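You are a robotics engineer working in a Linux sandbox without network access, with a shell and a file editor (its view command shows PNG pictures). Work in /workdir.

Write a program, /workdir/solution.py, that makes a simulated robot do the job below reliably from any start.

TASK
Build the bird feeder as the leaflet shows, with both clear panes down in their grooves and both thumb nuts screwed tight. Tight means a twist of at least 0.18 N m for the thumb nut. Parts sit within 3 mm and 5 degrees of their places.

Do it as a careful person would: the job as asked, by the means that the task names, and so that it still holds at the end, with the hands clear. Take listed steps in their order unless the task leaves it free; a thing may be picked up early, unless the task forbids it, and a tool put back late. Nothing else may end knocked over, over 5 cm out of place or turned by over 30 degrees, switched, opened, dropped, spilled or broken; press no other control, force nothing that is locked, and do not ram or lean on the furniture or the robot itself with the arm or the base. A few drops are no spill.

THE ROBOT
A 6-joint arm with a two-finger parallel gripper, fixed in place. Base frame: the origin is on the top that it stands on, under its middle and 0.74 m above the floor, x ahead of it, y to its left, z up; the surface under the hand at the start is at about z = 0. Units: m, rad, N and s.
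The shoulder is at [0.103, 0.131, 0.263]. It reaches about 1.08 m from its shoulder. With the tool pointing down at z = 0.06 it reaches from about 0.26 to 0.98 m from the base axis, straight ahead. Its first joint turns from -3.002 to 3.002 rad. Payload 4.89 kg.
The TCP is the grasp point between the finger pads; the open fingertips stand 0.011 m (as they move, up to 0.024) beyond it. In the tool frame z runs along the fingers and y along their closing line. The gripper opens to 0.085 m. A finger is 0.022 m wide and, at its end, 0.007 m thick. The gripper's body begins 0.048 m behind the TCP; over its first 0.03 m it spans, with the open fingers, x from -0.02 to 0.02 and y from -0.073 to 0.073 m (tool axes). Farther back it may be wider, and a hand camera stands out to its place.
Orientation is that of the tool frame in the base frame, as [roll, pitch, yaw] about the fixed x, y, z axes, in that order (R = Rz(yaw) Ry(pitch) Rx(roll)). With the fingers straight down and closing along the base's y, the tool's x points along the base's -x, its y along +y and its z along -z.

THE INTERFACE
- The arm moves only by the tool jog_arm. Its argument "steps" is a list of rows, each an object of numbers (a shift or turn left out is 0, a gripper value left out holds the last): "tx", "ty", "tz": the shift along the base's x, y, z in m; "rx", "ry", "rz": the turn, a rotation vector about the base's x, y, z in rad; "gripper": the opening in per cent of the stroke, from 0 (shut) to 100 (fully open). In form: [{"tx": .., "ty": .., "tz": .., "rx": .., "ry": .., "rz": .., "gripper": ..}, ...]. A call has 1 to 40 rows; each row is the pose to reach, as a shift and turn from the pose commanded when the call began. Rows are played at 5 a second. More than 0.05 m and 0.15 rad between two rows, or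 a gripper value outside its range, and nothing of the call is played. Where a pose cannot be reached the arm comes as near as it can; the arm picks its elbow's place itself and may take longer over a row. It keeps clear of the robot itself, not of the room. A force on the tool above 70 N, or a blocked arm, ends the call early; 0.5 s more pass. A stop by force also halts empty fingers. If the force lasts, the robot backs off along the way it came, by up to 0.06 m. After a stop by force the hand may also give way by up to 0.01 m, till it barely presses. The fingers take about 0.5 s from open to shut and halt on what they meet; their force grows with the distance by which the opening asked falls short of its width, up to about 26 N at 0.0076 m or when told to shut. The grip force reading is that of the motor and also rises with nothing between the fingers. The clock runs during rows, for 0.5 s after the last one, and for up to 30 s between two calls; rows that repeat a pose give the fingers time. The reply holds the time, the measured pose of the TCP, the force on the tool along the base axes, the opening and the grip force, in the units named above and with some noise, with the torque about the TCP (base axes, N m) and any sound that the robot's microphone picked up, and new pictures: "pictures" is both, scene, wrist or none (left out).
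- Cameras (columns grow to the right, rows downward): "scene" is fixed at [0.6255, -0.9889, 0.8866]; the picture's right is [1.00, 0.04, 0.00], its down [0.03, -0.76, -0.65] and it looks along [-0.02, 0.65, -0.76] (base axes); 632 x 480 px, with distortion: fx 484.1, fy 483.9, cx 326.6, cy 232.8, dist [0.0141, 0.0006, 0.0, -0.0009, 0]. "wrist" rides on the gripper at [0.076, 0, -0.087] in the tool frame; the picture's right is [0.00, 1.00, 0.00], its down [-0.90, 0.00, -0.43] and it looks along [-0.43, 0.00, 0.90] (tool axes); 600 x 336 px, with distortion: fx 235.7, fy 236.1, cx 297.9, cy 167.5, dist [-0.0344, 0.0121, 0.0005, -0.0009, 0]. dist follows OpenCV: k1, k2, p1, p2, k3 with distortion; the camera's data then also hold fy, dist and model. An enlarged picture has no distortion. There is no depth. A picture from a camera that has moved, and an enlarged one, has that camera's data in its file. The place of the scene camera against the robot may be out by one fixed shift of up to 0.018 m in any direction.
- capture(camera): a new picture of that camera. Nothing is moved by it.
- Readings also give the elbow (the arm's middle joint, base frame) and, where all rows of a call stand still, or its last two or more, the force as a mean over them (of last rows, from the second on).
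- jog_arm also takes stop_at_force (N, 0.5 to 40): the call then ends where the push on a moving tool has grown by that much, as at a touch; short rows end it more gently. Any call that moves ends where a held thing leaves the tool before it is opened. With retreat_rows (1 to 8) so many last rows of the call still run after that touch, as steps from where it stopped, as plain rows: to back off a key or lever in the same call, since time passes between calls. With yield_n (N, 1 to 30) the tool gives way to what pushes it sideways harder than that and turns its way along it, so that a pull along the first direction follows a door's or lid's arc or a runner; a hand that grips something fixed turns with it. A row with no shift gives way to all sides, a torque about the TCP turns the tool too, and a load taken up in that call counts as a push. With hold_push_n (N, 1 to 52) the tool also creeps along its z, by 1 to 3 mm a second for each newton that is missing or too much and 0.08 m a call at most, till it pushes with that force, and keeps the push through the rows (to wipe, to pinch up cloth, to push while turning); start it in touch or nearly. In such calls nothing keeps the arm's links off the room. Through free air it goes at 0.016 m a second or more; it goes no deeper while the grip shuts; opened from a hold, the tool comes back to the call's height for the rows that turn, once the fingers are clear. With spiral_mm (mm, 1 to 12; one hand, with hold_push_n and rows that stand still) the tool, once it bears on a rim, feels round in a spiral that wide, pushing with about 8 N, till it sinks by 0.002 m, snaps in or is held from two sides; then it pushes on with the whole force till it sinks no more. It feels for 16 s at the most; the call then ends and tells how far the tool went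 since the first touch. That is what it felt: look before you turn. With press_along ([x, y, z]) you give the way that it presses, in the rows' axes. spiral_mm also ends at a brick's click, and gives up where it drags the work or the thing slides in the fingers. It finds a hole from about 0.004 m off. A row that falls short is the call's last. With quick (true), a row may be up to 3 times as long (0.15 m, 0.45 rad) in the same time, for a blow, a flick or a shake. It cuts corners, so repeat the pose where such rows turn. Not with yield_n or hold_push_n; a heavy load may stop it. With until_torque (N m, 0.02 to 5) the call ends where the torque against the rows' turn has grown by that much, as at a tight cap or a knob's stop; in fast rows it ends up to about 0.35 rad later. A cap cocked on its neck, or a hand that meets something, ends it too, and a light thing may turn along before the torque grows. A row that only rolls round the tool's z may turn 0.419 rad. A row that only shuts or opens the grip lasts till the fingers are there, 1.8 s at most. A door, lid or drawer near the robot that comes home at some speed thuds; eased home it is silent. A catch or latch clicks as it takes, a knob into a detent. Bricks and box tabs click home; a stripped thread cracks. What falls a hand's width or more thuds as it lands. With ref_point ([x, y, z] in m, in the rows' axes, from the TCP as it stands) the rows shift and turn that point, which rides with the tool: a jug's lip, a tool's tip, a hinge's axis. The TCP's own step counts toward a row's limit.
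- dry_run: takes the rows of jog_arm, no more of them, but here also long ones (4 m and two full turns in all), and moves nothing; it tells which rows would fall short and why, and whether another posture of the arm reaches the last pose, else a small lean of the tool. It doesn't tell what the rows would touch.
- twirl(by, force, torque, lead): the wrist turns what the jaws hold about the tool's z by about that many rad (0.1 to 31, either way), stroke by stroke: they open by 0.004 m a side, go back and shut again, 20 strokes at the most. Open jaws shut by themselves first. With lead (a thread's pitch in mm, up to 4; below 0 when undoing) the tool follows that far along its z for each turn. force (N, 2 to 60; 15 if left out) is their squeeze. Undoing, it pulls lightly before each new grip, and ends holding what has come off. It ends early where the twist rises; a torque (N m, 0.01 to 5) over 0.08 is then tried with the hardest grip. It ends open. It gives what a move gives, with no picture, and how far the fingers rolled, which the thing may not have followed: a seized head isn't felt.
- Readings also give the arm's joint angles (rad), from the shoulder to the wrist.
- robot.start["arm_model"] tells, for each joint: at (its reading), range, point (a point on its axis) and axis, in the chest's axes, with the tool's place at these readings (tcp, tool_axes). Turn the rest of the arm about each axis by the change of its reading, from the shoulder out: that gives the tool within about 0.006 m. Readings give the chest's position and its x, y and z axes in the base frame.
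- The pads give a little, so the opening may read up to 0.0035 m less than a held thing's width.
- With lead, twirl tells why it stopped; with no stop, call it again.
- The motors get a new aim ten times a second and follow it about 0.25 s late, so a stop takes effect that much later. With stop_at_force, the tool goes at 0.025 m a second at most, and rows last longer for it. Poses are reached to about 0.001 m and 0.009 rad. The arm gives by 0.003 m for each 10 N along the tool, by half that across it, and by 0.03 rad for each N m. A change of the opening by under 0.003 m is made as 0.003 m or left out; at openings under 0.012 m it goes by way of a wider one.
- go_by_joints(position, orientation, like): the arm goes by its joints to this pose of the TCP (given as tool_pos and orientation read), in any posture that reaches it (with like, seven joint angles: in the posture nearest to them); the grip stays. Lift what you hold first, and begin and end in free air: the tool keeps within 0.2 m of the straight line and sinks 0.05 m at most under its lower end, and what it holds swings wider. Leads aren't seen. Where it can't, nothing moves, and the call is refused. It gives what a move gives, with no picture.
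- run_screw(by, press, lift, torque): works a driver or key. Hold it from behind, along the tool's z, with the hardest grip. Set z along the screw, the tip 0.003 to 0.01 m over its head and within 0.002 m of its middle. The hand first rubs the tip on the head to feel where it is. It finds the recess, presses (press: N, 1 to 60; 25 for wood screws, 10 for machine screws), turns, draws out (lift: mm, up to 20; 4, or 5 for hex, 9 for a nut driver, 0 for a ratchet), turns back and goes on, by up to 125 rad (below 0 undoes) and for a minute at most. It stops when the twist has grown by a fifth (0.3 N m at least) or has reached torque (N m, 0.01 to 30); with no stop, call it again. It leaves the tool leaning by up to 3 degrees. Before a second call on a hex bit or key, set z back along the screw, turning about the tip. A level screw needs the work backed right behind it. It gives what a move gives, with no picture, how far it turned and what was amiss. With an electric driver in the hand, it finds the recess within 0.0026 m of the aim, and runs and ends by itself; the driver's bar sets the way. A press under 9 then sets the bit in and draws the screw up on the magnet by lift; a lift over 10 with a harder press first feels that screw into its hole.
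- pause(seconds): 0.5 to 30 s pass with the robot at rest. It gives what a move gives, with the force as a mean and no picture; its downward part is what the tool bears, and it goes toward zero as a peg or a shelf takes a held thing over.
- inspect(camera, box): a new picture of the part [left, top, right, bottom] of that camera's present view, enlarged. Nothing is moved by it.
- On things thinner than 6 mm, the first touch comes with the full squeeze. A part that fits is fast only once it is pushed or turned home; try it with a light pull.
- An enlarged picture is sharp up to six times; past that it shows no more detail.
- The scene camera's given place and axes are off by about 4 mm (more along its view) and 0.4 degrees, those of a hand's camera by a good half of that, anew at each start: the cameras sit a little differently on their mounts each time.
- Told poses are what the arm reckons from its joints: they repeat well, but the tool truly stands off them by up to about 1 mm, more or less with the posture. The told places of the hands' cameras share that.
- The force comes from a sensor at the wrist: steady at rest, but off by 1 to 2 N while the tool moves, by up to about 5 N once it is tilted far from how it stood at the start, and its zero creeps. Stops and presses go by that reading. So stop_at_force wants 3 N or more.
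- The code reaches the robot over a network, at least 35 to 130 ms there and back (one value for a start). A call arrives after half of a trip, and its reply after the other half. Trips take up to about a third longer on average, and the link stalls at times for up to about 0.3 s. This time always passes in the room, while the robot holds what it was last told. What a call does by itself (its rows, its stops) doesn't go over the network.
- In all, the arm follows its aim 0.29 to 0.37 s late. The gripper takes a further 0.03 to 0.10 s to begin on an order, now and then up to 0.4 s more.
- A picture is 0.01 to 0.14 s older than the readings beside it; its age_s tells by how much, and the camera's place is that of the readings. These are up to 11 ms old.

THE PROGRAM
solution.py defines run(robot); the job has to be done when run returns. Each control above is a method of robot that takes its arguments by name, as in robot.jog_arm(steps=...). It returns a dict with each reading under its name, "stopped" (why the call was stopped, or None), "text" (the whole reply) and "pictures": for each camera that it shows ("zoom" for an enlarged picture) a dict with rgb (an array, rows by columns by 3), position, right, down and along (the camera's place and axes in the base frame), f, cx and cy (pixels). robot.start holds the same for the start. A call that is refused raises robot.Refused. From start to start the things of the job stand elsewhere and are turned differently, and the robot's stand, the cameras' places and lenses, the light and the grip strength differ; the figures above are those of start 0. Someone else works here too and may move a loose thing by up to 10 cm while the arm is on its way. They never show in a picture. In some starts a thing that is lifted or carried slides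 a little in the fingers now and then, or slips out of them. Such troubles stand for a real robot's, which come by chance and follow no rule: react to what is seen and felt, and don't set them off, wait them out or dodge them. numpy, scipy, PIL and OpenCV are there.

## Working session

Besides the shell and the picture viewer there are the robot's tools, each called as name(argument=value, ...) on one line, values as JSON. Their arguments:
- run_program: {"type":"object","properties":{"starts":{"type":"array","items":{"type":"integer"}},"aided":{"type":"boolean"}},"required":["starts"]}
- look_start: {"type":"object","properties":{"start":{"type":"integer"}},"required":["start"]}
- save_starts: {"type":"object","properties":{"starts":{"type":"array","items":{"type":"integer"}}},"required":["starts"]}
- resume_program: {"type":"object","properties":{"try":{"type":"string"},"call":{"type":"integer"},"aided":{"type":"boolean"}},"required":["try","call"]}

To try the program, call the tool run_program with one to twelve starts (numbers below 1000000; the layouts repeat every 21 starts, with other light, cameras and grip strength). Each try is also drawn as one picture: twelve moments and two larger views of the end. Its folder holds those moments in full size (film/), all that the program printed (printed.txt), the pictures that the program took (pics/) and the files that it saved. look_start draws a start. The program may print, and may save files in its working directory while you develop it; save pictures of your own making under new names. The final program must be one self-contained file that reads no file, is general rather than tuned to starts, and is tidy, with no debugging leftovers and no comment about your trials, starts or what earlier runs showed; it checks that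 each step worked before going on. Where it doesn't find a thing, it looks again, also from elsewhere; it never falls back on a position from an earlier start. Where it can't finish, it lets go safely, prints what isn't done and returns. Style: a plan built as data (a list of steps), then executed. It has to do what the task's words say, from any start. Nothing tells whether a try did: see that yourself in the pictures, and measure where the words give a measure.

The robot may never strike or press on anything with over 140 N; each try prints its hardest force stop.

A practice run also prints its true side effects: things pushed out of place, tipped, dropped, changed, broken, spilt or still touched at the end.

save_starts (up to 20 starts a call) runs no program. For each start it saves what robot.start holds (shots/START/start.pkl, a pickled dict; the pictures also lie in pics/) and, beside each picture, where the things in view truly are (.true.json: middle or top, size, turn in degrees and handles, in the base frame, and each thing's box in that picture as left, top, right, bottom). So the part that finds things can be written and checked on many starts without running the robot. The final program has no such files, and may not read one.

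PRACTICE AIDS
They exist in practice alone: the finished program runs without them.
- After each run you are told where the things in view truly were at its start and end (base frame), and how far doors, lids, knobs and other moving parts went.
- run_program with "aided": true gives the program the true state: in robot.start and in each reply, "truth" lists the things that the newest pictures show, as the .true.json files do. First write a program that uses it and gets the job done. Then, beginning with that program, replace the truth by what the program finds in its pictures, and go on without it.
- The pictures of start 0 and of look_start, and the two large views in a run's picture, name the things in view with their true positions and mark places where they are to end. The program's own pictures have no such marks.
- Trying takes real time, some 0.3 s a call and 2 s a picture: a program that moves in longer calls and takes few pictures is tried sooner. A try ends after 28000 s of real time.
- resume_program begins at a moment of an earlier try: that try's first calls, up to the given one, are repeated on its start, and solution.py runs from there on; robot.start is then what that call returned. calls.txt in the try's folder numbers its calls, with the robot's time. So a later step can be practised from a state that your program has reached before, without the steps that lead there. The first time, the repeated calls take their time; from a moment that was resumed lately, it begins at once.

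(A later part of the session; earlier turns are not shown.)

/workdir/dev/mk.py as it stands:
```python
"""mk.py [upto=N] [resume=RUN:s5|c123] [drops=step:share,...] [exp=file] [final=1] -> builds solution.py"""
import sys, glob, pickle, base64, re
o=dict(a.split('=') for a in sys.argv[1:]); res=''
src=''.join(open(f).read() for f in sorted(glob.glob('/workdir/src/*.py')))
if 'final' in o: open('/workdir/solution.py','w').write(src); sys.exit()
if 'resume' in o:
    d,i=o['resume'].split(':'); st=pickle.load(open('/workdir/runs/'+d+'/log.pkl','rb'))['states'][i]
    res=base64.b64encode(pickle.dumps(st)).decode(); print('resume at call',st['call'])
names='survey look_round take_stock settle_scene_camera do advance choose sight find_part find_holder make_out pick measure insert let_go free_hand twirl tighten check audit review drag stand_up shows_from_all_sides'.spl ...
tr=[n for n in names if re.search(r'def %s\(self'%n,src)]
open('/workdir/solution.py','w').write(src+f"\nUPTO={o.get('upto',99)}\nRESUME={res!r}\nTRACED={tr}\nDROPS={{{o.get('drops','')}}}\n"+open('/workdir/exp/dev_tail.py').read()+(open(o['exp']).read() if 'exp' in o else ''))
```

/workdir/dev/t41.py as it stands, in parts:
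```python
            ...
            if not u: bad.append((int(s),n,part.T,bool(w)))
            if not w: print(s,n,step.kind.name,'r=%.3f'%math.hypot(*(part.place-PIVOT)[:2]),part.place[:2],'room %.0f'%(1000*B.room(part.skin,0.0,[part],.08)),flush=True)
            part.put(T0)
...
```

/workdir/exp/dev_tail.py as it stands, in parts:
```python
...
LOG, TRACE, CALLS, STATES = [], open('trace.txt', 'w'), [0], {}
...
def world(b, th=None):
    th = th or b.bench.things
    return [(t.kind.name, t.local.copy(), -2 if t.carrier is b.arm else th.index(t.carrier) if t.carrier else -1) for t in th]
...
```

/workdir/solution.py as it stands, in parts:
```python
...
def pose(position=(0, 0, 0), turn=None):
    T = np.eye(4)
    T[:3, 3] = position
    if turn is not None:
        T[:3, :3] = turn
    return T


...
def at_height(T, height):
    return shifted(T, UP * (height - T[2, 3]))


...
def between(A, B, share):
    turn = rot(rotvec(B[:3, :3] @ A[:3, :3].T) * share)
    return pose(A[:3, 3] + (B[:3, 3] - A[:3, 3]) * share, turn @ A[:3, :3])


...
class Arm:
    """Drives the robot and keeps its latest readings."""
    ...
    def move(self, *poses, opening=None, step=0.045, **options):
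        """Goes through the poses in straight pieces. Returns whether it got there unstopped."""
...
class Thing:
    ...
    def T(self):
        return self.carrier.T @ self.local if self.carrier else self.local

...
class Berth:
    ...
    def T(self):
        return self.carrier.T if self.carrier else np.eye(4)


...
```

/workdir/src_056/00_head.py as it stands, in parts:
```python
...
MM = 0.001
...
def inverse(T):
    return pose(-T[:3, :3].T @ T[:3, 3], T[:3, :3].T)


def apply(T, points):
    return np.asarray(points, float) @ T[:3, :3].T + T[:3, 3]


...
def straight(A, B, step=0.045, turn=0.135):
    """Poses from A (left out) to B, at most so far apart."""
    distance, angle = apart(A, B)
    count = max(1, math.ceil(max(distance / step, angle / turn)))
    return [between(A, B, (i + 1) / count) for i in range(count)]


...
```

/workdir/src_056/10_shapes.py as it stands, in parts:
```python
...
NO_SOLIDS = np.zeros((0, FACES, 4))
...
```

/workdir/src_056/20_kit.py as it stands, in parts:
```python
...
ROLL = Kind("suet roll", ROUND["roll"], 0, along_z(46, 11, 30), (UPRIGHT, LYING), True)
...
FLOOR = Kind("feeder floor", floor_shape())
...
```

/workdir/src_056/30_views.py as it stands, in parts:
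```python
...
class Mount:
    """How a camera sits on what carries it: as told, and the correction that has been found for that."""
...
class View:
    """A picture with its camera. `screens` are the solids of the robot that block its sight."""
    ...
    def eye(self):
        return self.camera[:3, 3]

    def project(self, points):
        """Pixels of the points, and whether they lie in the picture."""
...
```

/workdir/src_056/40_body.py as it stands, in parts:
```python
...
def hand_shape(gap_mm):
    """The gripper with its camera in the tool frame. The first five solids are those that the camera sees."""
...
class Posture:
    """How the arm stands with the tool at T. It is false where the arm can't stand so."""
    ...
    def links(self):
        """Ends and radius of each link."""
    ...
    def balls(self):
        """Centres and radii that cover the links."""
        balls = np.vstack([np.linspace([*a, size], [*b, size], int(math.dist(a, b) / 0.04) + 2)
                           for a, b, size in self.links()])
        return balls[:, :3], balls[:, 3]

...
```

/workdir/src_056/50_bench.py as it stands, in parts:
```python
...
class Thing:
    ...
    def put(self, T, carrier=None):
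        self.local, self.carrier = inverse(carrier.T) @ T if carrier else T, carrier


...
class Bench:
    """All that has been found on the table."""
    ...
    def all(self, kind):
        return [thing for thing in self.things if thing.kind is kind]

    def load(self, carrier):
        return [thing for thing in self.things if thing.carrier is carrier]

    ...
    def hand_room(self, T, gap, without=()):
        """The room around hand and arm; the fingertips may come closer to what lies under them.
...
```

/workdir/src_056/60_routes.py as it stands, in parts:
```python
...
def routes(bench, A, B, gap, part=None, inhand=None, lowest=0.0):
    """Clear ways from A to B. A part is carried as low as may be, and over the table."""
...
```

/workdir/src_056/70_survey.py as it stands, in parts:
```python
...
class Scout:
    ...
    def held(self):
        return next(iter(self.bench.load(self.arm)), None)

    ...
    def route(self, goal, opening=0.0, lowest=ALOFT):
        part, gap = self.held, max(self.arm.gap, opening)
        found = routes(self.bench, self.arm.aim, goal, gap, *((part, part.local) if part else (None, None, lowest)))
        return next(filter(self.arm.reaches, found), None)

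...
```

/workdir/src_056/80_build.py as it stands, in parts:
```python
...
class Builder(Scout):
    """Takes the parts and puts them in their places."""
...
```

```bash
cd /workdir && cat > exp/x_probe.py <<'EOF'


def run(robot):
    first = robot.pause(seconds=0.5)
    caps = {c: robot.capture(camera=c) for c in ("wrist", "scene")}
    class R:
        start = dict(first, pictures={c: caps[c]["pictures"][c] for c in caps}); Refused = robot.Refused
        def __getattr__(self, n): return getattr(robot, n)
    arm = Arm(R())
    def show(tag):
        t = robot.capture(camera="scene")["truth"]
        print(tag, np.round(arm.T[:3, 3], 3), arm.force, [(x["centre"], x["yaw"]) for x in t if "floor" in x["name"]])
    print(first["orientation"])
    end = pose([0.7341, -0.3789, 0.157], Rotation.from_euler("xyz", [3.14, 0.656, 1.503]).as_matrix())
    up = at_height(arm.aim, 0.157); arm.move(up); show("up")
    for k in (0.3, 0.5, 0.6, 0.7, 0.8, 0.9, 1.0):
        arm.move(between(up, end, k)); show(k)
    arm.move(pose([0.70, -0.352, 0.157], end[:3, :3])); show("hover")
EOF
python3 dev/mk.py final=1 && cat exp/x_probe.py >> solution.py; cat src/60_routes.py; sed -n 1,200p exp/dev_tail.py | head -90
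```

```text
# ---------------------------------------------------------------- ways for the hand

HOVER = 27 * MM             # the least room under a carried part, which may slide down in the fingers


def within_reach(T):
    """T, drawn in or pushed out just so far that the arm can stand there."""
    out = unit((T[:3, 3] - PIVOT) * [1, 1, 0])
    out *= 1 if Posture(T).spare <= 0 else -1
    return next((U for U in (shifted(T, out * far) for far in np.arange(0, 0.25, 0.005)) if Posture(U)), T)


def sweep(A, B, step, bulge, timing):
    """Poses round the robot from A to B, with the last joint turning the way that is open to it.

    The way bows aside by `bulge`; the hand turns between the two shares of it that `timing` gives.
    """
    ends, leans = [], []
    for T in (A, B):
        stance, out = Posture(T), T[:3, 3] - PIVOT
        about = stance.swing - stance.roll
        facing = about + wrap(math.atan2(-T[0, 1], T[1, 1]) - about)
        ends.append(np.array([math.atan2(out[1], out[0]), math.hypot(*out[:2]), facing]))
        leans.append(pose(turn=rot(-UP * facing) @ T[:3, :3]))
    change, aside = ends[1] - ends[0], unit(np.cross(UP, B[:3, 3] - A[:3, 3]))
    length = math.hypot(change[0] * max(ends[0][1], ends[1][1]), change[1], math.pi * bulge)
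    turning = max(abs(change[2]), apart(*leans)[1]) / (timing[1] - timing[0])
    for share in np.linspace(0, 1, int(max(length / step, turning / 0.12)) + 2):
        (angle, radius, _), turned = ends[0] + change * share, np.interp(share, timing, (0, 1))
        place = PIVOT * [1, 1, 0] + heading(angle) * radius + aside * bulge * math.sin(math.pi * share)
        yield flat(*place, ends[0][2] + change[2] * turned) @ between(*leans, turned)


def routes(bench, A, B, gap, part=None, inhand=None, lowest=0.0):
    """Clear ways from A to B. A part is carried as low as may be, and over the table."""
    without, step = ((part,), 15 * MM) if part else ((), 35 * MM)
    relief = Relief(bench.but(without), 16 * MM if part else 28 * MM)
    load = apply(inhand, part.kind.shape.skin) if part else np.zeros((0, 3))
    body = np.vstack([hand_shape(round(gap / MM)).skin, load])
    slide = apply(A, load)[:, 2].max() - apply(A, fingertips(gap))[:, 2].min() if part else 0.0
    clearance = np.clip(slide + 6 * MM, HOVER, 40 * MM)

    def profile(bulge, timing, lowest):
        poses = list(sweep(A, B, step, bulge, timing))
        for _ in range(3):
            need = np.array([max(T[2, 3] + relief.sunk(apply(T, body)) + clearance, lowest) for T in poses])
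            need[[0, -1]] = np.maximum(need[[0, -1]], (A[2, 3], B[2, 3]))
            along = np.cumsum([math.dist(T[:2, 3], U[:2, 3]) for T, U in zip(poses[:1] + poses, poses)])
            heights = np.max(need - 1.5 * abs(along - along[:, None]), 1)
            poses = [within_reach(at_height(T, height)) for T, height in zip(poses, heights)]
        return [A, *poses, B]

    def cost(path):
        risks = [apply(T, load)[:, 2].min() + 0.04 + 2 * max(0.04 - bench.inland(apply(T, load).mean(0)), 0)
                 for T in path]
        return sum((a + b) * (apart(T, U)[0] + 0.03 * apart(T, U)[1])
                   for a, b, T, U in zip(risks, risks[1:], path, path[1:]))

    def clear(path):
        poses = [T for U, V in zip(path, path[1:]) for T in straight(U, V, 0.03)]
        rolls = [Posture(T).roll for T in [A] + poses]
        least = np.clip(min(bench.hand_room(T, gap, without) for T in (A, B)) - 1 * MM, -25 * MM, 1 * MM)
        return abs(np.diff(rolls)).max() < 1 and all(bench.hand_room(T, gap, without) > least for T in poses)

    if part:
        styles = [(bulge, timing) for bulge in (0, 0.06, -0.06, 0.12, -0.12) for timing in ((0, 1), (0.35, 0.9))]
        yield from filter(clear, sorted((profile(*style, lowest) for style in styles), key=cost)[:5])
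    for height, bulge in ((0, 0), (0, 0.08), (0, -0.08), (0.26, 0), (0.33, 0)):
        yield from filter(clear, [profile(bulge, (0, 1), max(lowest, height))])


# ======================================================================== development only
import pickle, time, sys, traceback, base64
np.set_printoptions(precision=1, suppress=True, linewidth=200)
LOG, TRACE, CALLS, STATES = [], open('trace.txt', 'w'), [0], {}
KINDS = {k.name: k for k in list(globals().values()) if isinstance(k, Kind)}
def say(*a):
    print(*a, file=TRACE); TRACE.flush()
def brief(T):
    return '%s %s' % (T[:3, 3] * 1000, np.round(rotvec(T[:3, :3]) / DEG, 2).tolist())
SKIP = ('time', 'tool_pos', 'orientation', 'contact_force', 'wrist_torque', 'finger_gap', 'gripper_force', 'joint angles', 'elbow', 'chest position', 'chest axes', 'mean force')
class Rec:
    def __init__(self, robot): self.robot, self.start, self.b, self.tag, self.Refused, self.cpu, self.t = robot, robot.start, None, '', robot.Refused, time.process_time(), 0
    def __getattr__(self, name):
        def call(**kw):
            CALLS[0] += 1
            if time.process_time() - self.cpu > 8: say('   (cpu %.0f s)' % (time.process_time() - self.cpu))
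            r = getattr(self.robot, name)(**kw)
            for c, p in (r.get('pictures') or {}).items():
                p = dict(p); rgb = p.pop('rgb'); p['png'] = cv2.imencode('.webp', np.ascontiguousarray(rgb), [cv2.IMWRITE_WEBP_QUALITY, 97])[1]
                LOG.append(dict(tag=self.tag, call=CALLS[0], cam=kw.get('camera'), zoom=c == 'zoom', pic=p, T=self.b.arm.T, gap=self.b.arm.gap, truth=r.get('truth'), world=world(self.b), lost=[(t.kind.name, t.T) for t in self.b.bench.lost], twist=self.b.arm.mounts['wrist'].twist))
                say('   #%d pic %d %s %s' % (CALLS[0], len(LOG) - 1, kw.get('camera'), 'zoom' * (c == 'zoom')))
            if name == 'dry_run' and r.get('would fall short'): say('   #%d dry %s' % (CALLS[0], r['text'].replace('\n', ' ')[:200]))
            if 'tool_pos' in r and name != 'dry_run':
                opts = {k: v for k, v in kw.items() if k != 'steps'}; self.t = r['time']
                last = kw['steps'][-1] if 'steps' in kw else {}
                text = [x for x in r['text'].split('\n') if x.split(':')[0] not in SKIP and not x.startswith('joints allow')]
                text = ' | '.join(text).replace(": the force on the tool changed by as much as was asked; the commanded pose now lies on the row's line, as far along as the tool got", ' (touch)')
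                say('   #%d %s n=%d %s d=%s t=%.0f at %s F=%s tq=%s gap=%.1f g=%.0f %s%s' % (CALLS[0], name, len(kw.get('steps', [])), ','.join('%s=%s' % (k[:6], v) for k, v in opts.items() if k != 'press_along'), np.array([last.get(k, 0) for k in ('tx', 'ty', 'tz')]) * 1000, r['time'], np.array(r['tool_pos']) * 1000, np.array(r['contact_force']), np.round(r['wrist_torque'], 2).tolist(), r['finger_gap'] * 1000, r['gripper_force'], 'STOP ' if r['stopped'] else '', text[:500]))
            self.cpu = time.process_time()
            return r
        return call
def world(b, th=None):
    th = th or b.bench.things
    return [(t.kind.name, t.local.copy(), -2 if t.carrier is b.arm else th.index(t.carrier) if t.carrier else -1) for t in th]
def keep(b, key):
    th, a = b.bench.things + b.bench.lost, b.arm
    last = dict(tool_pos=a.T[:3, 3], orientation=Rotation.from_matrix(a.T[:3, :3]).as_euler('xyz'), finger_gap=a.gap, stopped=None, contact_force=a.force)
    STATES[key] = dict(call=CALLS[0], world=world(b, th), lost=len(b.bench.lost), aim=a.aim, last=last, pics=PICS, mounts={k: (m.told, m.twist.copy()) for k, m in a.mounts.items()}, table=b.bench.table, walls=b.bench.walls, hold=b.hold,
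                       done={PLAN.index(s): th.index(b.parts[s]) for s in b.done}, parts={PLAN.index(s): th.index(p) for s, p in b.parts.items() if p in th}, tight=[th.index(p) for p in b.tight if p in th])
def restore(b, state):
    th = [Thing(KINDS[n], T) for n, T, c in state['world']]
    for t, (n, T, c) in zip(th, state['world']):
        t.carrier = b.arm if c == -2 else None if c == -1 else th[c]
    n = len(th) - state['lost']
    b.bench.things, b.bench.lost, b.bench.pedestal, b.hold = th[:n], th[n:], th[0], state['hold']
    b.bench.chart_table()
    if 'walls' in state: b.bench.table, b.bench.walls = state['table'], state['walls']
    b.done, b.tight = {PLAN[s] for s in state['done']}, {th[p] for p in state['tight']}
    b.parts = {PLAN[s]: th[p] for s, p in state.get('parts', state['done']).items()}
    for k, (told, twist) in state['mounts'].items():
        b.arm.mounts[k].told, b.arm.mounts[k].twist = told, twist
    b.arm.overview.told = b.arm.mounts['scene'].told
    b.arm.aim, b.arm.moves = state['aim'], 8
class Upto(Exception): pass
def traced(cls, name):
    f = getattr(cls, name)
    def g(self, *a, **k):
        if name == 'do' and PLAN.index(a[0]) >= UPTO: raise Upto
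        if name == 'do' and a[0] is not getattr(self, 'last_step', None): self.last_step = a[0]; say('STEP', PLAN.index(a[0]), a[0].kind.name, 'call', CALLS[0], 't=%.0f' % self.arm.robot.t); keep(self, 's%d' % PLAN.index(a[0]))
        if name == 'advance': keep(self, 'c%d' % CALLS[0])
        if name != 'do': say(' > %s %s' % (name, ' '.join(getattr(getattr(x, 'kind', x), 'name', '') for x in a)), 'c%d' % CALLS[0] if name == 'advance' else '')
        old, self.arm.robot.tag = self.arm.robot.tag, name
        try:
            r = f(self, *a, **k)
        except Trouble as e:
            if not getattr(e, 'said', 0): say(' ! %s: %s' % (name, e)); e.said = 1
            raise
        finally:
            self.arm.robot.tag = old
        if name == 'check': p = a[0]; say(' < check', 'LOST' * (p not in self.bench.things), brief(inverse(p.kind.nearest(self.floor.T @ a[1].seat, p.T)) @ p.T))
        if name == 'choose' and r: t = r[0]; say(' < choose cost %.1f pinch %s lean %.0f open %.0f berth %s' % (t.cost, t.grip.pinch.point, 180 - tilt_of(t.take(a[0])) / DEG, t.pick.opening * 1000, t.berth.carrier.kind.name if t.berth.carrier else 'table'))
        if name == 'sight' and r: say(' < sight gone', r.kind.name)
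        if name in ('find_part', 'find_holder'): say(' < found', brief(a[0].T), a[0].carrier.kind.name if a[0].carrier else '')
        if name == 'make_out': say(' < make_out m=%.2f c=%.2f n=%d %s' % (r.match, r.colour, r.count, brief(r.T)))
        return r
    setattr(cls, name, g)
for _n in TRACED:
    traced(Builder, _n)
_fit = fit
def fit(shape, T, *a, **k):
    r = _fit(shape, T, *a, **k)
    who = sys._getframe(1); who = who.f_back.f_code.co_name if who.f_code.co_name.startswith('<') else who.f_code.co_name
    if who not in ('match_near', 'fit', 'make_out'):
        say('   fit[%s] %s m=%.2f n=%d moved %s' % (who, next((k.name for k in KINDS.values() if k.shape is shape), 'group'), r.match, r.count, brief(inverse(T) @ r.T)))
    return r
_sure = sure
def sure(f):
    if sys._getframe(1).f_code.co_name != 'take_stock': say('   sure? %.2f+%.2f at %s' % (f.match, f.colour, f.T[:3, 3] * 1000))
```

resume_program(try="056_start135", call=216, aided=true)

```text
start 135: the program ran to its end; ended at 380 s after 21 calls; force stops 0; side effects: bt suet1 is still touched; picture: runs/059_start135/film.png
truly, at the start (base frame, m): feeder floor middle [0.573, -0.311, 0.085], turned -39.0 degrees; gable middle [0.35, -0.056, 0.061], turned -106.0 degrees; hopper pane middle [0.325, -0.141, 0.044], turned -16.0 degrees; perch middle [0.453, -0.478, 0.02], turned -46.0 degrees; suet peg middle [0.535, -0.564, 0.045], turned -46.0 degrees; suet roll middle [0.713, -0.772, 0.023], turned -162.0 degrees; water dish middle [0.276, -0.368, 0.017], turned 85.0 degrees; sealing washer middle [0.373, -0.481, 0.005], turned 149.0 degrees; gable middle [0.366, -0.002, 0.061], turned -106.0 degrees; hopper pane middle [0.336, -0.103, 0.044], turned -16.0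 degrees; perch middle [0.484, -0.448, 0.02], turned -46.0 degrees; suet peg middle [0.57, -0.53, 0.045], turned -46.0 degrees; suet roll middle [0.86, -0.668, 0.023], turned -106.0 degrees; water dish middle [0.243, -0.209, 0.017], turned 40.0 degrees; sealing washer middle [0.726, -0.452, 0.005], turned -127.0 degrees; seed wedge middle [0.379, -0.352, 0.013], turned -57.0 degrees
truly, at the end (base frame, m): feeder floor middle [0.573, -0.311, 0.085], turned -39.0 degrees; gable middle [0.35, -0.056, 0.061], turned -106.0 degrees; hopper pane middle [0.325, -0.141, 0.044], turned -16.0 degrees; perch middle [0.519, -0.377, 0.036], turned -39.0 degrees; suet peg middle [0.445, -0.264, 0.046], turned -40.0 degrees; suet roll middle [0.713, -0.772, 0.023], turned -162.0 degrees; water dish middle [0.643, -0.427, 0.023], turned 125.0 degrees; sealing washer middle [0.373, -0.481, 0.005], turned 149.0 degrees; gable middle [0.366, -0.002, 0.061], turned -106.0 degrees; hopper pane middle [0.336, -0.103, 0.044], turned -16.0 degrees; perch middle [0.627, -0.246, 0.036], turned -40.0 degrees; suet peg middle [0.7, -0.357, 0.046], turned -22.0 degrees; suet roll middle [0.7, -0.358, 0.14], turned -156.0 degrees; water dish middle [0.502, -0.195, 0.023], turned 59.0 degrees; sealing washer middle [0.726, -0.452, 0.005], turned -127.0 degrees; seed wedge middle [0.573, -0.31, 0.031], turned -40.0 degrees
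[3.138, 0.656, 2.388]
up [ 0.797 -0.714  0.156] [ 0.6  2.1 -0.4] [([0.573, -0.311, 0.085], -39.0)]
0.3 [ 0.778 -0.613  0.157] [0.9 2.1 0.2] [([0.573, -0.311, 0.085], -39.0)]
0.5 [ 0.765 -0.546  0.157] [0.9 2.  0.5] [([0.573, -0.311, 0.085], -39.0)]
0.6 [ 0.759 -0.513  0.157] [0.5 1.5 0.4] [([0.573, -0.311, 0.085], -39.0)]
0.7 [ 0.752 -0.479  0.157] [0.8 1.5 0.7] [([0.573, -0.311, 0.085], -39.0)]
0.8 [ 0.746 -0.446  0.157] [1.2 1.7 0.4] [([0.573, -0.311, 0.085], -39.0)]
0.9 [ 0.74  -0.412  0.157] [0.8 1.3 0.3] [([0.573, -0.311, 0.085], -39.0)]
1.0 [ 0.734 -0.379  0.157] [0.7 1.2 0.4] [([0.573, -0.311, 0.085], -39.0)]
hover [ 0.7   -0.352  0.157] [0.7 1.3 0.3] [([0.573, -0.311, 0.085], -39.0)]
```

```bash
cd /workdir && sed -n 90,200p exp/dev_tail.py; cat src/40_body.py; sed -n '/def route/,/def overlook/p' src/70_survey.py | head -80
```

```text
    if sys._getframe(1).f_code.co_name != 'take_stock': say('   sure? %.2f+%.2f at %s' % (f.match, f.colour, f.T[:3, 3] * 1000))
    return _sure(f)
if DROPS:
    _travel = Builder.travel
    def travel(self, goal, opening=None, path=None):
        step = next((i for i, s in enumerate(PLAN) if s not in self.done), None)
        if self.held and step in DROPS:
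            share = DROPS.pop(step); path = path or self.route(goal)
            self.go(*path[1:max(2, int(len(path) * share))], step=17 * MM); say(' * dev drop'); self.arm.grip(self.hold + 0.03); self.mind_grip()
        _travel(self, goal, opening, path)
    Builder.travel = travel
def run(robot):
    global PICS
    rec = Rec(robot)
    if -1 in DROPS:
        rng = np.random.default_rng(int(robot.start['pictures']['scene']['rgb'].sum()))
        w = np.array([1.5, 1, 1, .5, .5, 1.2, 1.2, .3, .3, 1, 1, 1, 1, 2, .6, .6, .5, .5])
        for k in rng.choice(18, DROPS.pop(-1), False, w / w.sum()):
            DROPS[int(k)] = round(float(rng.uniform(0.1, 0.3) if rng.random() < 0.55 else rng.uniform(0.3, 0.85)), 2)
        print('drops', dict(sorted(DROPS.items())))
    if RESUME:
        state = pickle.loads(base64.b64decode(RESUME)); CALLS[0] = state['call']
        pics = {c: dict(p, rgb=np.zeros(p['shape'], np.uint8)) for c, p in state['pics'].items()}
        rec.start = dict(rec.start if 'tool_pos' in rec.start else state['last'], pictures=pics)
    PICS = {c: dict({k: v for k, v in p.items() if k != 'rgb'}, shape=p['rgb'].shape) for c, p in rec.start['pictures'].items()}
    rec.b = b = Builder(rec)
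    try:
        if RESUME: restore(b, state); b.survey = lambda: None
        if 'experiment' in globals(): experiment(b)
        else:
            try: b.build()
            except Upto: pass
            except Trouble as e:
                print('Stopped:', e); say('STOPPED', e); rec.tag = 'end'; b.arm.look(); b.arm.look('scene')
            keep(b, 'end'); b.withdraw()
        print('left', [i for i, s in enumerate(PLAN[:UPTO]) if s not in b.done], 't=%.0f' % rec.t); say('END')
    except Exception as e:
        traceback.print_exc(file=TRACE); print('FAILED', repr(e))
    finally:
        TRACE.flush()
        pickle.dump(dict(log=LOG, states=STATES, world=world(b), mounts={k: (m.told, m.twist) for k, m in b.arm.mounts.items()}), open('log.pkl', 'wb'))


# ---------------------------------------------------------------- the robot's body

STROKE = 85 * MM
PIVOT = np.array([0.06, 0.0, 0.263])            # where the first two joint axes cross
UPPER_ARM, FOREARM, SIDESTEP, WRIST, HAND = 0.425, 0.392, 0.134, 0.1, 0.242
PEDESTAL = Kind("robot's stand", Shape().cylinder((0, 0), 128, 0, 20).box((-135, 152), (-222, 137), (68, 102))
                .cylinder((60, 0), 80, 102, 330))


def tip_of(gap):
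    """How far the fingertips stand beyond the TCP at an opening."""
    return math.sqrt((57 * MM) ** 2 - (gap / 2 - 5.9 * MM) ** 2) - 32.4 * MM


def fingertips(gap):
    """Points on the ends of the fingers, a little back from the faces of the pads."""
    return np.array([(x * MM, k * (gap / 2 + y * MM), tip_of(gap)) for x in (-11, 0, 11) for y in (2, 7.5)
                     for k in (1, -1)])


@cache
def hand_shape(gap_mm):
    """The gripper with its camera in the tool frame. The first five solids are those that the camera sees."""
    half, tip = gap_mm / 2, tip_of(gap_mm * MM) / MM
    s = Shape()
    for k in (1, -1):
        finger = [(half, tip - 38), (half + 12.5, tip - 38), (half + 12.5, tip - 19), (half + 7.5, tip), (half, tip)]
        links = [(12, -85), (66 + half / 6, -85), (66 + half / 6, -60), (half + 34, tip - 46), (half + 14, tip - 34),
                 (half + 2, tip - 38)]
        for corners, width in ((finger, 11), (links, 19.5)):
            s.prism([(k * y, z) for y, z in corners][::k], -width, width, ALONG_X)
    s.prism([(-38, -84), (38, -84), (38, -68), (19, -48), (-19, -48), (-38, -68)], -20, 20, ALONG_X)
    s.box((-54, -30), (-18, 18), (-120, -84)).cylinder((0, 0), 38, -200, -84)
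    s.prism([(73, -116), (96, -105), (85, -83), (62, -94)], -14, 14, ALONG_Y)
    return s.prism([(37, -127), (68, -112), (68, -103), (37, -117)], -6, 6, ALONG_Y)


@cache
def link_shape(length_mm, radius_mm):
    return Shape().cylinder((0, 0), radius_mm, -radius_mm, length_mm + radius_mm)


class Posture:
    """How the arm stands with the tool at T. It is false where the arm can't stand so."""

    def __init__(self, T):
        self.T, self.wrist = T, T[:3, 3] - HAND * T[:3, 2]
        radius = max(math.hypot(*(self.wrist - PIVOT)[:2]), SIDESTEP)
        self.swing = math.atan2(*(self.wrist - PIVOT)[1::-1]) - math.asin(SIDESTEP / radius)
        self.ahead, self.side = heading(self.swing), heading(self.swing + math.pi / 2)
        self.link = unit((T[:3, 2] @ self.ahead) * UP - T[2, 2] * self.ahead)
        self.knuckle = self.wrist - WRIST * self.link - SIDESTEP * self.side
        out = self.knuckle - PIVOT
        self.bend = math.acos(min(max((out @ out - UPPER_ARM ** 2 - FOREARM ** 2) / (2 * UPPER_ARM * FOREARM), -1), 1))
        self.rise = math.atan2(out[2], out @ self.ahead)
        self.rise += math.atan2(FOREARM * math.sin(self.bend), UPPER_ARM + FOREARM * math.cos(self.bend))
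        self.roll = math.atan2(T[:3, 1] @ self.link, -T[:3, 0] @ self.link)
        steepest = np.interp(self.swing / DEG, (20, 35, 70, 95), (150, 105, 105, 96)) * DEG
        self.spare = min(radius - min(max(0.645 - self.wrist[2], 0.21), 0.295), 0.4 * (steepest - self.rise),
                         math.hypot(*(T[:3, 3] - PIVOT)[:2]) - 0.125)       # to the robot's own body
        self.margin = min(self.spare, UPPER_ARM + FOREARM - 2.3 * MM - math.hypot(*out),
                          0.2 * min(2.8 - self.bend, 3.02 - abs(self.roll), 2.9 - abs(self.swing)))    # to any limit

    def __bool__(self):
        return bool(self.margin > 0)

    def strain(self):
        """Grows toward the ends of the arm's range."""
        return (12 * max(0.5 - self.bend, 0) + 0.2 * abs(self.roll) + 4 * max(abs(self.roll) - 2.7, 0)
                + 60 * max(0.02 - self.spare, 0))

    def links(self):
        """Ends and radius of each link."""
        elbow = PIVOT + UPPER_ARM * (self.ahead * math.cos(self.rise) + UP * math.sin(self.rise))
        aside, down = SIDESTEP * self.side, self.T[:3, 2]
        return ((PIVOT + aside, elbow + aside, 0.062), (elbow + aside, elbow, 0.065), (elbow, self.knuckle, 0.05),
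                (self.knuckle, self.knuckle + aside, 0.05),
                (self.knuckle + aside - 0.02 * self.link, self.wrist, 0.048),
                (self.wrist - 0.02 * down, self.wrist + 0.06 * down, 0.048))

    def balls(self):
        """Centres and radii that cover the links."""
        balls = np.vstack([np.linspace([*a, size], [*b, size], int(math.dist(a, b) / 0.04) + 2)
                           for a, b, size in self.links()])
        return balls[:, :3], balls[:, 3]

    def solids(self):
        found = []
        for a, b, size in self.links():
            across = unit(np.cross(b - a, (0.6, 0.3, 0.1)))
            T = pose(a, np.column_stack([across, np.cross(unit(b - a), across), unit(b - a)]))
            found.append(link_shape(round(math.dist(a, b) / MM), size / MM + 8).solids_at(T))
        return np.concatenate(found)
    def route(self, goal, opening=0.0, lowest=ALOFT):
        part, gap = self.held, max(self.arm.gap, opening)
        found = routes(self.bench, self.arm.aim, goal, gap, *((part, part.local) if part else (None, None, lowest)))
        return next(filter(self.arm.reaches, found), None)

    def travel(self, goal, opening=None, path=None):
        """Takes the hand to the goal, and back from what it meets. The empty hand comes down gently."""
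        path = path or self.route(goal, opening or 0.0)
        if not path:
            raise Trouble("no clear way for the arm")
        wary = not self.held and path[-1][2, 3] < min(ALOFT, path[-2][2, 3] - 2 * MM)
        arrived = self.touch(*path[1:len(path) - int(wary)], opening=opening, step=17 * MM if self.held else 45 * MM,
                             **self.caution)
        if not arrived or wary and not self.touch(path[-1], step=5 * MM, stop_at_force=10):
            why, passed = self.arm.stopped, max(1, np.argmin([apart(T, self.arm.T)[0] for T in path]))
            self.tried.append(goal)
            self.caution = {"stop_at_force": 15}
            self.touch(*path[:passed][:-4:-1], step=17 * MM, **self.caution)
            raise Trouble(f"the arm didn't get through: {why}")

    def rise(self):
        """Takes the hand straight up, well above everything."""
        self.go(within_reach(at_height(self.arm.aim, max(HIGH, self.arm.aim[2, 3]))), stop_at_force=15)

    def stand(self, poses, lowest=ALOFT):
        """Brings the open hand to the first of the poses that it can get to."""
        for T in filter(self.untried, map(within_reach, poses)):
            path = self.bench.hand_room(T, STROKE) > 20 * MM and self.route(T, STROKE, lowest)
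            if path:
                self.travel(T, STROKE, path)
                return True
        return False

    def look_from(self, position, facing):
        """A wrist view from about that place, or None if the hand can't get there."""
        if self.stand((hand(position, facing + turn * DEG) for turn in (0, 20, -20, 45, -45)), HIGH):
            return self.arm.look()
        return None

    def look_at(self, place, radius, lean=0.0, sides=(0, 120, -120)):
        """Wide and enlarged views of what is round a place, from several sides."""
        views, camera = [], self.arm.mounts["wrist"].told
        for side in sides:
            facings = math.atan2(*(place - PIVOT)[1::-1]) + (side + np.array([0, 25, -25, 45, -45])) * DEG
            poses = [shifted(H, place - apply(H @ camera, (0, 0, distance)))
                     for distance in (0.33, 0.42) for H in (hand((0, 0, 0), facing, lean) for facing in facings)]
            if self.stand(sorted(poses, key=lambda T: not Posture(T))):
                views += self.arm.look_twice(place + np.array([heading(k * math.pi / 4) for k in range(8)]) * radius)
        return views

    # The first look round

    def find_floor(self):
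        """The feeder floor's rough pose, its x pointing away from the robot."""
        here = Posture(self.arm.T).swing
        for swing in (None, 0.7, -0.5, 0, 1.4, -1.2):
            if swing is not None:
                self.look_from(PIVOT * [1, 1, 0] + heading(here + swing) * 0.5 + UP * HIGH, here + swing + 0.3)
            for camera in ("scene", "wrist"):
                view = self.arm.look(camera)
                fits = search(FLOOR.shape, 2, [view], PEDESTAL.shape.solids, view.on_level(view.size / 2, 0)[0], 0.6)
                if fits and fits[0].match > 0.45 and fits[0].colour > 0.8:
                    T = fits[0].T
                    return T if T[:3, 0] @ (T[:3, 3] - PIVOT) > 0 else T @ flat(yaw=math.pi)
        raise Trouble("the feeder floor is nowhere to be seen")

    def settle_wrist_camera(self, F, views, close):
        """Fits the wrist camera's seat so that the feeder floor shows in one place from all sides. Returns that."""
        mount, yaws = self.arm.mounts["wrist"], yaw_of(F) + np.arange(-2, 3) * DEG
        mount.twist = np.zeros(6)
        shown = [match_near(FLOOR.shape, yaws, [view], NO_SOLIDS, F[:3, 3], 16 * MM).T - F for view in close]
        effects = np.vstack([np.hstack([np.eye(2), -view.told[:2, :3]]) for view in close])
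        shifts = np.linalg.lstsq(effects, np.concatenate([T[:2, 3] for T in shown]), rcond=0.05)[0]
        F, mount.twist[:3] = shifted(F, (*shifts[:2], 0)), shifts[2:]
        for reach in (6 * MM, 4 * MM, 2 * MM):
            F = levelled(fit(FLOOR.shape, F, views + close, LYING_FLAT, reach, mount=mount,
                             play=leeway(3, 3, 3, 0.3, 0.3, 0.3)).T)
        return F

    def look_round(self, F):
```

```bash
cd /workdir && cat > exp/x_path.py <<'EOF'


_travel0, PATHS = Builder.travel, []
def travel(self, goal, opening=None, path=None):
    path = path or self.route(goal, opening or 0.0)
    PATHS.append((CALLS[0], self.held and self.held.kind.name, path, world(self)))
    pickle.dump(PATHS, open('paths.pkl', 'wb'))
    _travel0(self, goal, opening, path)
Builder.travel = travel
EOF
python3 dev/mk.py upto=8 exp=exp/x_path.py
```

```text
(no output)
```

run_program(starts=[135], aided=true)

```text
start 135: the program ran to its end; ended at 357 s after 208 calls; force stops 0; side effects: none; picture: runs/060_start135/film.png
truly, at the start (base frame, m): feeder floor middle [0.573, -0.311, 0.085], turned -39.0 degrees; gable middle [0.35, -0.056, 0.061], turned -106.0 degrees; hopper pane middle [0.325, -0.141, 0.044], turned -16.0 degrees; perch middle [0.453, -0.478, 0.02], turned -46.0 degrees; suet peg middle [0.535, -0.564, 0.045], turned -46.0 degrees; suet roll middle [0.713, -0.772, 0.023], turned -162.0 degrees; water dish middle [0.276, -0.368, 0.017], turned 85.0 degrees; sealing washer middle [0.373, -0.481, 0.005], turned 149.0 degrees; gable middle [0.366, -0.002, 0.061], turned -106.0 degrees; hopper pane middle [0.336, -0.103, 0.044], turned -16.0 degrees; perch middle [0.484, -0.448, 0.02], turned -46.0 degrees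; suet peg middle [0.57, -0.53, 0.045], turned -46.0 degrees; suet roll middle [0.86, -0.668, 0.023], turned -106.0 degrees; water dish middle [0.243, -0.209, 0.017], turned 40.0 degrees; sealing washer middle [0.726, -0.452, 0.005], turned -127.0 degrees; seed wedge middle [0.379, -0.352, 0.013], turned -57.0 degrees
truly, at the end (base frame, m): feeder floor middle [0.573, -0.311, 0.085], turned -39.0 degrees; gable middle [0.35, -0.056, 0.061], turned -106.0 degrees; hopper pane middle [0.325, -0.141, 0.044], turned -16.0 degrees; perch middle [0.519, -0.376, 0.036], turned -40.0 degrees; suet peg middle [0.445, -0.264, 0.046], turned -47.0 degrees; suet roll middle [0.713, -0.772, 0.023], turned -162.0 degrees; water dish middle [0.643, -0.427, 0.023], turned 110.0 degrees; sealing washer middle [0.373, -0.481, 0.005], turned 149.0 degrees; gable middle [0.366, -0.002, 0.061], turned -106.0 degrees; hopper pane middle [0.336, -0.103, 0.044], turned -16.0 degrees; perch middle [0.627, -0.245, 0.036], turned -40.0 degrees; suet peg middle [0.7, -0.358, 0.046], turned -22.0 degrees; suet roll middle [0.7, -0.357, 0.041], turned -167.0 degrees; water dish middle [0.502, -0.195, 0.023], turned 61.0 degrees; sealing washer middle [0.726, -0.452, 0.005], turned -127.0 degrees; seed wedge middle [0.573, -0.311, 0.031], turned -39.0 degrees
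left [] t=357
```

```bash
cd /workdir && cat src/50_bench.py | sed -n '1,169p' | grep -n "def \|class " ; sed -n '/def hand_room/,/^    def /p' src/50_bench.py; cat > dev/t70.py <<'EOF'
import pickle, glob, types, sys
M=types.ModuleType('S'); sys.modules['S']=M
exec(''.join(open(f).read() for f in sorted(glob.glob('/workdir/src/*.py'))), M.__dict__)
globals().update({k:v for k,v in M.__dict__.items() if not k.startswith('__')})
KINDS={k.name:k for k in list(vars(M).values()) if isinstance(k,Kind)}
P=pickle.load(open('/workdir/runs/060_start135/paths.pkl','rb')); L=pickle.load(open('/workdir/runs/060_start135/log.pkl','rb'))
call,name,path,W=[p for p in P if p[1]=='suet roll'][0]
st=L['states']['s7']
th=[Thing(KINDS[n],T) for n,T,c in st['world']]
for t,(n,T,c) in zip(th,st['world']): t.carrier=None if c<0 else th[c]
b=Bench(); b.things=th; b.pedestal=th[0]; b.table,b.walls=st['table'],st['walls']
roll=min(b.all(ROLL),key=lambda t:math.dist(t.place,(0.86,-0.668,0.023)))
E=lambda o:Rotation.from_euler('xyz',o).as_matrix()
A=pose([0.7963,-0.7137,0.0399],E([3.138,0.656,2.388])); B=pose([0.700,-0.352,0.157],E([3.14,0.656,1.503]))
roll.put(pose([0.7963+0.0045,-0.7137-0.0042,0]))
inhand=inverse(A)@roll.T
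for i,r in enumerate(islice(routes(b,A,B,0.0455,roll,inhand),3)):
    rows=[T for U,V in zip(r,r[1:]) for T in straight(U,V,17*MM)]
    print('route',i,len(rows),'row38',np.round(rows[min(37,len(rows)-1)][:3,3],3))
    if i==0:
        pickle.dump(r,open('/workdir/dev/route135.pkl','wb'))
        fl=[t for t in th if t.kind is FLOOR][0]; grp=np.vstack([t.skin for t in th if t is fl or t.carrier is fl])
        from scipy.spatial import cKDTree
        K=cKDTree(grp)
        for T in rows[::3]:
            c,rad=Posture(T).balls()
            print(np.round(T[:3,3],3),'hand-feeder %.0f'%(K.query(apply(T,hand_shape(45).skin))[0].min()/MM),'links-feeder %.0f'%((K.query(c)[0]-rad).min()/MM),'room %.0f'%(b.hand_room(T,.0455,(roll,))/MM))
print([(t.kind.name,np.round(t.place,3).tolist()) for t in th if t.kind.name in('feeder roof','leaflet')])
EOF
python3 dev/t70.py
```

```text
6:class Thing:
13:    def T(self):
17:    def place(self):
21:    def skin(self):
25:    def solids(self):
28:    def shares_place(self, T):
32:    def put(self, T, carrier=None):
36:def turns_of(kind, T):
41:def filled(kind):
49:class Bench:
52:    def __init__(self):
59:    def add(self, kind, T):
64:    def lose(self, part):
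70:    def regain(self, part, T):
88:    def all(self, kind):
91:    def load(self, carrier):
94:    def but(self, without):
97:    def solids(self, without=()):
100:    def group(self, thing):
110:    def vacancies(self, part):
116:    def chart_table(self):
125:    def inland(self, points):
129:    def vacant(self, shape, T, without=()):
138:    def room(self, points, radii=0.0, without=(), far=0.03):
155:    def hand_room(self, T, gap, without=()):
    def hand_room(self, T, gap, without=()):
        """The room around hand and arm; the fingertips may come closer to what lies under them.

        A pose that was planned at the end of the arm's range may be trimmed a little past it.
        """
        stance = Posture(T)
        if stance.margin < -6 * MM:
            return -1.0
        skin = hand_shape(round(gap / MM)).skin
        points = apply(T, skin) + np.outer(skin[:, 2] > 5 * MM, UP) * 5 * MM
        room = self.room(points, 0.0, without, min(points[:, 2].min(), 0.03))
        if room <= 0:
            return room
        centres, radii = stance.balls()
        return self.room(centres, radii, (self.pedestal, *without), min(room, np.min(centres[:, 2] - radii)))
route 0 44 row38 [ 0.739 -0.384  0.146]
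[ 0.796 -0.714  0.052] hand-feeder 150 links-feeder 108 room 21
[ 0.802 -0.699  0.075] hand-feeder 152 links-feeder 115 room 30
[ 0.816 -0.654  0.075] hand-feeder 134 links-feeder 70 room 30
[ 0.826 -0.611  0.08 ] hand-feeder 116 links-feeder 36 room 27
[ 0.83  -0.577  0.103] hand-feeder 118 links-feeder 34 room 12
[ 0.831 -0.557  0.131] hand-feeder 117 links-feeder 54 room 30
[ 0.827 -0.519  0.131] hand-feeder 97 links-feeder 58 room 30
[ 0.82  -0.494  0.114] hand-feeder 78 links-feeder 40 room 30
[ 0.805 -0.46   0.094] hand-feeder 61 links-feeder 18 room 17
[ 0.791 -0.438  0.075] hand-feeder 47 links-feeder 2 room 2
[ 0.774 -0.418  0.089] hand-feeder 35 links-feeder 22 room 19
[ 0.76  -0.403  0.112] hand-feeder 37 links-feeder 52 room 27
[ 0.744 -0.388  0.136] hand-feeder 44 links-feeder 82 room 30
[ 0.723 -0.37   0.157] hand-feeder 37 links-feeder 107 room 30
[ 0.7   -0.352  0.172] hand-feeder 34 links-feeder 119 room 25
route 1 43 row38 [ 0.737 -0.376  0.157]
route 2 47 row38 [ 0.712 -0.375  0.26 ]
[('leaflet', [0.718, -0.065, 0.133])]
```

```bash
cd /workdir && python3 - <<'EOF'
import pickle,numpy as np
r=pickle.load(open('dev/route135.pkl','rb'))
open('exp/x_probe.py','w').write('''

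ROUTE = %r
def run(robot):
    first = robot.pause(seconds=0.5)
    caps = {c: robot.capture(camera=c) for c in ("wrist", "scene")}
    class R:
        start = dict(first, pictures={c: caps[c]["pictures"][c] for c in caps}); Refused = robot.Refused
        def __getattr__(self, n): return getattr(robot, n)
    arm = Arm(R())
    r = [np.array(T) for T in ROUTE]
    rows = [T for U, V in zip(r, r[1:]) for T in straight(U, V, 17 * MM)]
    cuts = [0, 8, 12, 21, 23, 25, 26, 27, 28, 29, 31, 38]
    for a, b in zip(cuts, cuts[1:]):
        arm.move(*rows[a:b], step=17 * MM)
        c = robot.capture(camera="scene")
        cv2.imwrite(f"row{b:02d}.png", c["pictures"]["scene"]["rgb"][..., ::-1])
        print(b, np.round(arm.T[:3, 3], 3), arm.force, [(x["centre"], x["yaw"]) for x in c["truth"] if "floor" in x["name"]])
''' % [np.round(T,6).tolist() for T in r])
EOF
python3 dev/mk.py final=1 && cat exp/x_probe.py >> solution.py
```

```text
(no output)
```

resume_program(try="056_start135", call=216, aided=true)

```text
start 135: the program ran to its end; ended at 388 s after 25 calls; force stops 0; side effects: bt suet1 is still touched; picture: runs/061_start135/film.png
truly, at the start (base frame, m): feeder floor middle [0.573, -0.311, 0.085], turned -39.0 degrees; gable middle [0.35, -0.056, 0.061], turned -106.0 degrees; hopper pane middle [0.325, -0.141, 0.044], turned -16.0 degrees; perch middle [0.453, -0.478, 0.02], turned -46.0 degrees; suet peg middle [0.535, -0.564, 0.045], turned -46.0 degrees; suet roll middle [0.713, -0.772, 0.023], turned -162.0 degrees; water dish middle [0.276, -0.368, 0.017], turned 85.0 degrees; sealing washer middle [0.373, -0.481, 0.005], turned 149.0 degrees; gable middle [0.366, -0.002, 0.061], turned -106.0 degrees; hopper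 pane middle [0.336, -0.103, 0.044], turned -16.0 degrees; perch middle [0.484, -0.448, 0.02], turned -46.0 degrees; suet peg middle [0.57, -0.53, 0.045], turned -46.0 degrees; suet roll middle [0.86, -0.668, 0.023], turned -106.0 degrees; water dish middle [0.243, -0.209, 0.017], turned 40.0 degrees; sealing washer middle [0.726, -0.452, 0.005], turned -127.0 degrees; seed wedge middle [0.379, -0.352, 0.013], turned -57.0 degrees
truly, at the end (base frame, m): feeder floor middle [0.556, -0.272, 0.085], turned -40.0 degrees; gable middle [0.35, -0.056, 0.061], turned -106.0 degrees; hopper pane middle [0.325, -0.141, 0.044], turned -16.0 degrees; perch middle [0.502, -0.337, 0.036], turned -40.0 degrees; suet peg middle [0.429, -0.224, 0.046], turned -41.0 degrees; suet roll middle [0.713, -0.772, 0.023], turned -162.0 degrees; water dish middle [0.625, -0.39, 0.023], turned 124.0 degrees; sealing washer middle [0.373, -0.481, 0.005], turned 149.0 degrees; gable middle [0.366, -0.002, 0.061], turned -106.0 degrees; hopper pane middle [0.336, -0.103, 0.044], turned -16.0 degrees; perch middle [0.612, -0.208, 0.036], turned -40.0 degrees; suet peg middle [0.683, -0.32, 0.046], turned -22.0 degrees; suet roll middle [0.74, -0.39, 0.128], turned -151.0 degrees; water dish middle [0.488, -0.156, 0.023], turned 58.0 degrees; sealing washer middle [0.726, -0.452, 0.005], turned -127.0 degrees; seed wedge middle [0.557, -0.272, 0.031], turned -40.0 degrees
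8 [ 0.82  -0.64   0.075] [0.8 2.3 0.3] [([0.573, -0.311, 0.085], -39.0)]
12 [ 0.83  -0.584  0.095] [ 0.5  2.1 -0.4] [([0.573, -0.311, 0.085], -39.0)]
21 [ 0.822 -0.5    0.122] [0.9 2.  0.6] [([0.573, -0.311, 0.085], -39.0)]
23 [ 0.816 -0.483  0.108] [1.1 1.9 0.3] [([0.573, -0.311, 0.085], -39.0)]
25 [ 0.804 -0.46   0.094] [0.9 1.6 0.7] [([0.573, -0.311, 0.085], -39.0)]
26 [ 0.798 -0.45   0.091] [1.1 1.5 0.7] [([0.569, -0.306, 0.084], -39.0)]
27 [ 0.797 -0.446  0.092] [1.  1.8 0.5] [([0.569, -0.302, 0.084], -38.0)]
28 [ 0.796 -0.445  0.093] [0.7 1.7 0.6] [([0.567, -0.3, 0.084], -38.0)]
29 [ 0.786 -0.433  0.091] [1.  1.8 0.4] [([0.563, -0.287, 0.084], -39.0)]
31 [ 0.773 -0.418  0.086] [1.1 1.6 0.4] [([0.556, -0.272, 0.085], -40.0)]
38 [ 0.739 -0.384  0.145] [0.8 1.8 0.2] [([0.556, -0.272, 0.085], -40.0)]
```

```bash
cd /workdir; cat >> dev/t70.py <<'EOF'
print('---')
r=pickle.load(open('/workdir/dev/route135.pkl','rb')); rows=[T for U,V in zip(r,r[1:]) for T in straight(U,V,17*MM)]
rod=np.array([apply(fl.T,(x,0,z)) for x in (.07,-.07) for z in np.arange(.1,.1691,.001)])
for i in range(22,33):
    out=[]
    for a,c,size in Posture(rows[i]).links():
        u=np.clip((rod-a)@(c-a)/((c-a)@(c-a)),0,1); d=np.linalg.norm(rod-a-np.outer(u,c-a),axis=1); k=d.argmin()
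        out.append('%.0f(u=%.1f)'%(d[k]/MM,u[k]))
    S=Posture(rows[i]); tip=apply(fl.T,(.07,0,.169))-S.knuckle
    print(i+1,np.round(rows[i][:3,3],3),out,'knuckle',np.round(S.knuckle,3),'tip: ahead %.0f side %.0f up %.0f'%(tip@S.ahead/MM,tip@S.side/MM,tip[2]/MM))
import json
L0=L['log']; sc=[e for e in L0 if e['cam']=='scene' and not e['zoom']][0]; pic=dict(sc['pic'])
ims=[]
for n in (12,25,26,31):
    pic['rgb']=cv2.imread(f'/workdir/runs/061_start135/row{n:02d}.png')[...,::-1].copy()
    m=Mount(L['mounts']['scene'][0]); m.twist=L['mounts']['scene'][1]
    v=View(pic,m,np.eye(4),NO_SOLIDS); im=cv2.resize(pic['rgb'][...,::-1],None,fx=3,fy=3,interpolation=cv2.INTER_CUBIC)
    c,rad=Posture(rows[n-1]).balls(); eye=(m.told)[:3,3]
    mask=np.zeros(im.shape[:2],np.uint8)
    for p,q in zip(c,rad):
        px=v.project(p[None])[0][0]*3+1; cv2.circle(mask,tuple(int(x) for x in px),int(3*pic['f']*q/((p-eye)@np.array(pic['along']))),1,-1)
    cv2.drawContours(im,cv2.findContours(mask,cv2.RETR_LIST,cv2.CHAIN_APPROX_NONE)[0],-1,(0,255,255),1)
    ims.append(im[150:950,550:1450])
cv2.imwrite('/workdir/dev/o.png',np.vstack([np.hstack(ims[:2]),np.hstack(ims[2:])]))
EOF
python3 dev/t70.py | sed -n '/---/,$p'
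```

```text
---
23 [ 0.816 -0.483  0.109] ['352(u=1.0)', '342(u=0.6)', '91(u=1.0)', '82(u=0.3)', '117(u=0.0)', '178(u=1.0)'] knuckle [ 0.623 -0.402  0.248] tip: ahead -24 side 40 up -79
24 [ 0.811 -0.471  0.101] ['356(u=1.0)', '344(u=0.7)', '80(u=1.0)', '74(u=0.2)', '120(u=0.0)', '171(u=1.0)'] knuckle [ 0.622 -0.391  0.241] tip: ahead -16 side 31 up -72
25 [ 0.805 -0.46   0.094] ['360(u=1.0)', '347(u=0.7)', '71(u=1.0)', '67(u=0.2)', '125(u=0.0)', '165(u=1.0)'] knuckle [ 0.62  -0.38   0.235] tip: ahead -8 side 23 up -66
26 [ 0.798 -0.449  0.088] ['366(u=1.0)', '351(u=0.8)', '64(u=1.0)', '62(u=0.1)', '130(u=0.0)', '160(u=1.0)'] knuckle [ 0.618 -0.369  0.231] tip: ahead -0 side 16 up -62
27 [ 0.794 -0.444  0.082] ['366(u=1.0)', '351(u=0.8)', '58(u=1.0)', '56(u=0.1)', '132(u=0.0)', '157(u=1.0)'] knuckle [ 0.616 -0.364  0.225] tip: ahead 4 side 12 up -56
28 [ 0.791 -0.438  0.075] ['367(u=1.0)', '350(u=0.8)', '52(u=1.0)', '51(u=0.1)', '135(u=0.0)', '153(u=1.0)'] knuckle [ 0.614 -0.358  0.22 ] tip: ahead 8 side 8 up -51
29 [ 0.782 -0.428  0.075] ['375(u=0.9)', '358(u=0.9)', '55(u=1.0)', '55(u=0.0)', '143(u=0.1)', '151(u=1.0)'] knuckle [ 0.611 -0.348  0.221] tip: ahead 17 side 2 up -52
30 [ 0.778 -0.423  0.082] ['384(u=0.9)', '367(u=0.9)', '64(u=1.0)', '64(u=0.0)', '149(u=0.1)', '153(u=1.0)'] knuckle [ 0.608 -0.343  0.229] tip: ahead 22 side -1 up -60
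31 [ 0.774 -0.418  0.089] ['393(u=0.9)', '376(u=0.9)', '73(u=1.0)', '73(u=0.0)', '156(u=0.1)', '155(u=1.0)'] knuckle [ 0.606 -0.338  0.237] tip: ahead 26 side -4 up -68
32 [ 0.769 -0.413  0.098] ['402(u=0.9)', '386(u=0.9)', '83(u=1.0)', '83(u=0.0)', '164(u=0.1)', '158(u=1.0)'] knuckle [ 0.604 -0.333  0.246] tip: ahead 31 side -7 up -77
33 [ 0.764 -0.408  0.106] ['411(u=0.9)', '396(u=0.9)', '94(u=1.0)', '94(u=0.0)', '169(u=0.0)', '161(u=1.0)'] knuckle [ 0.601 -0.329  0.256] tip: ahead 35 side -10 up -87
```

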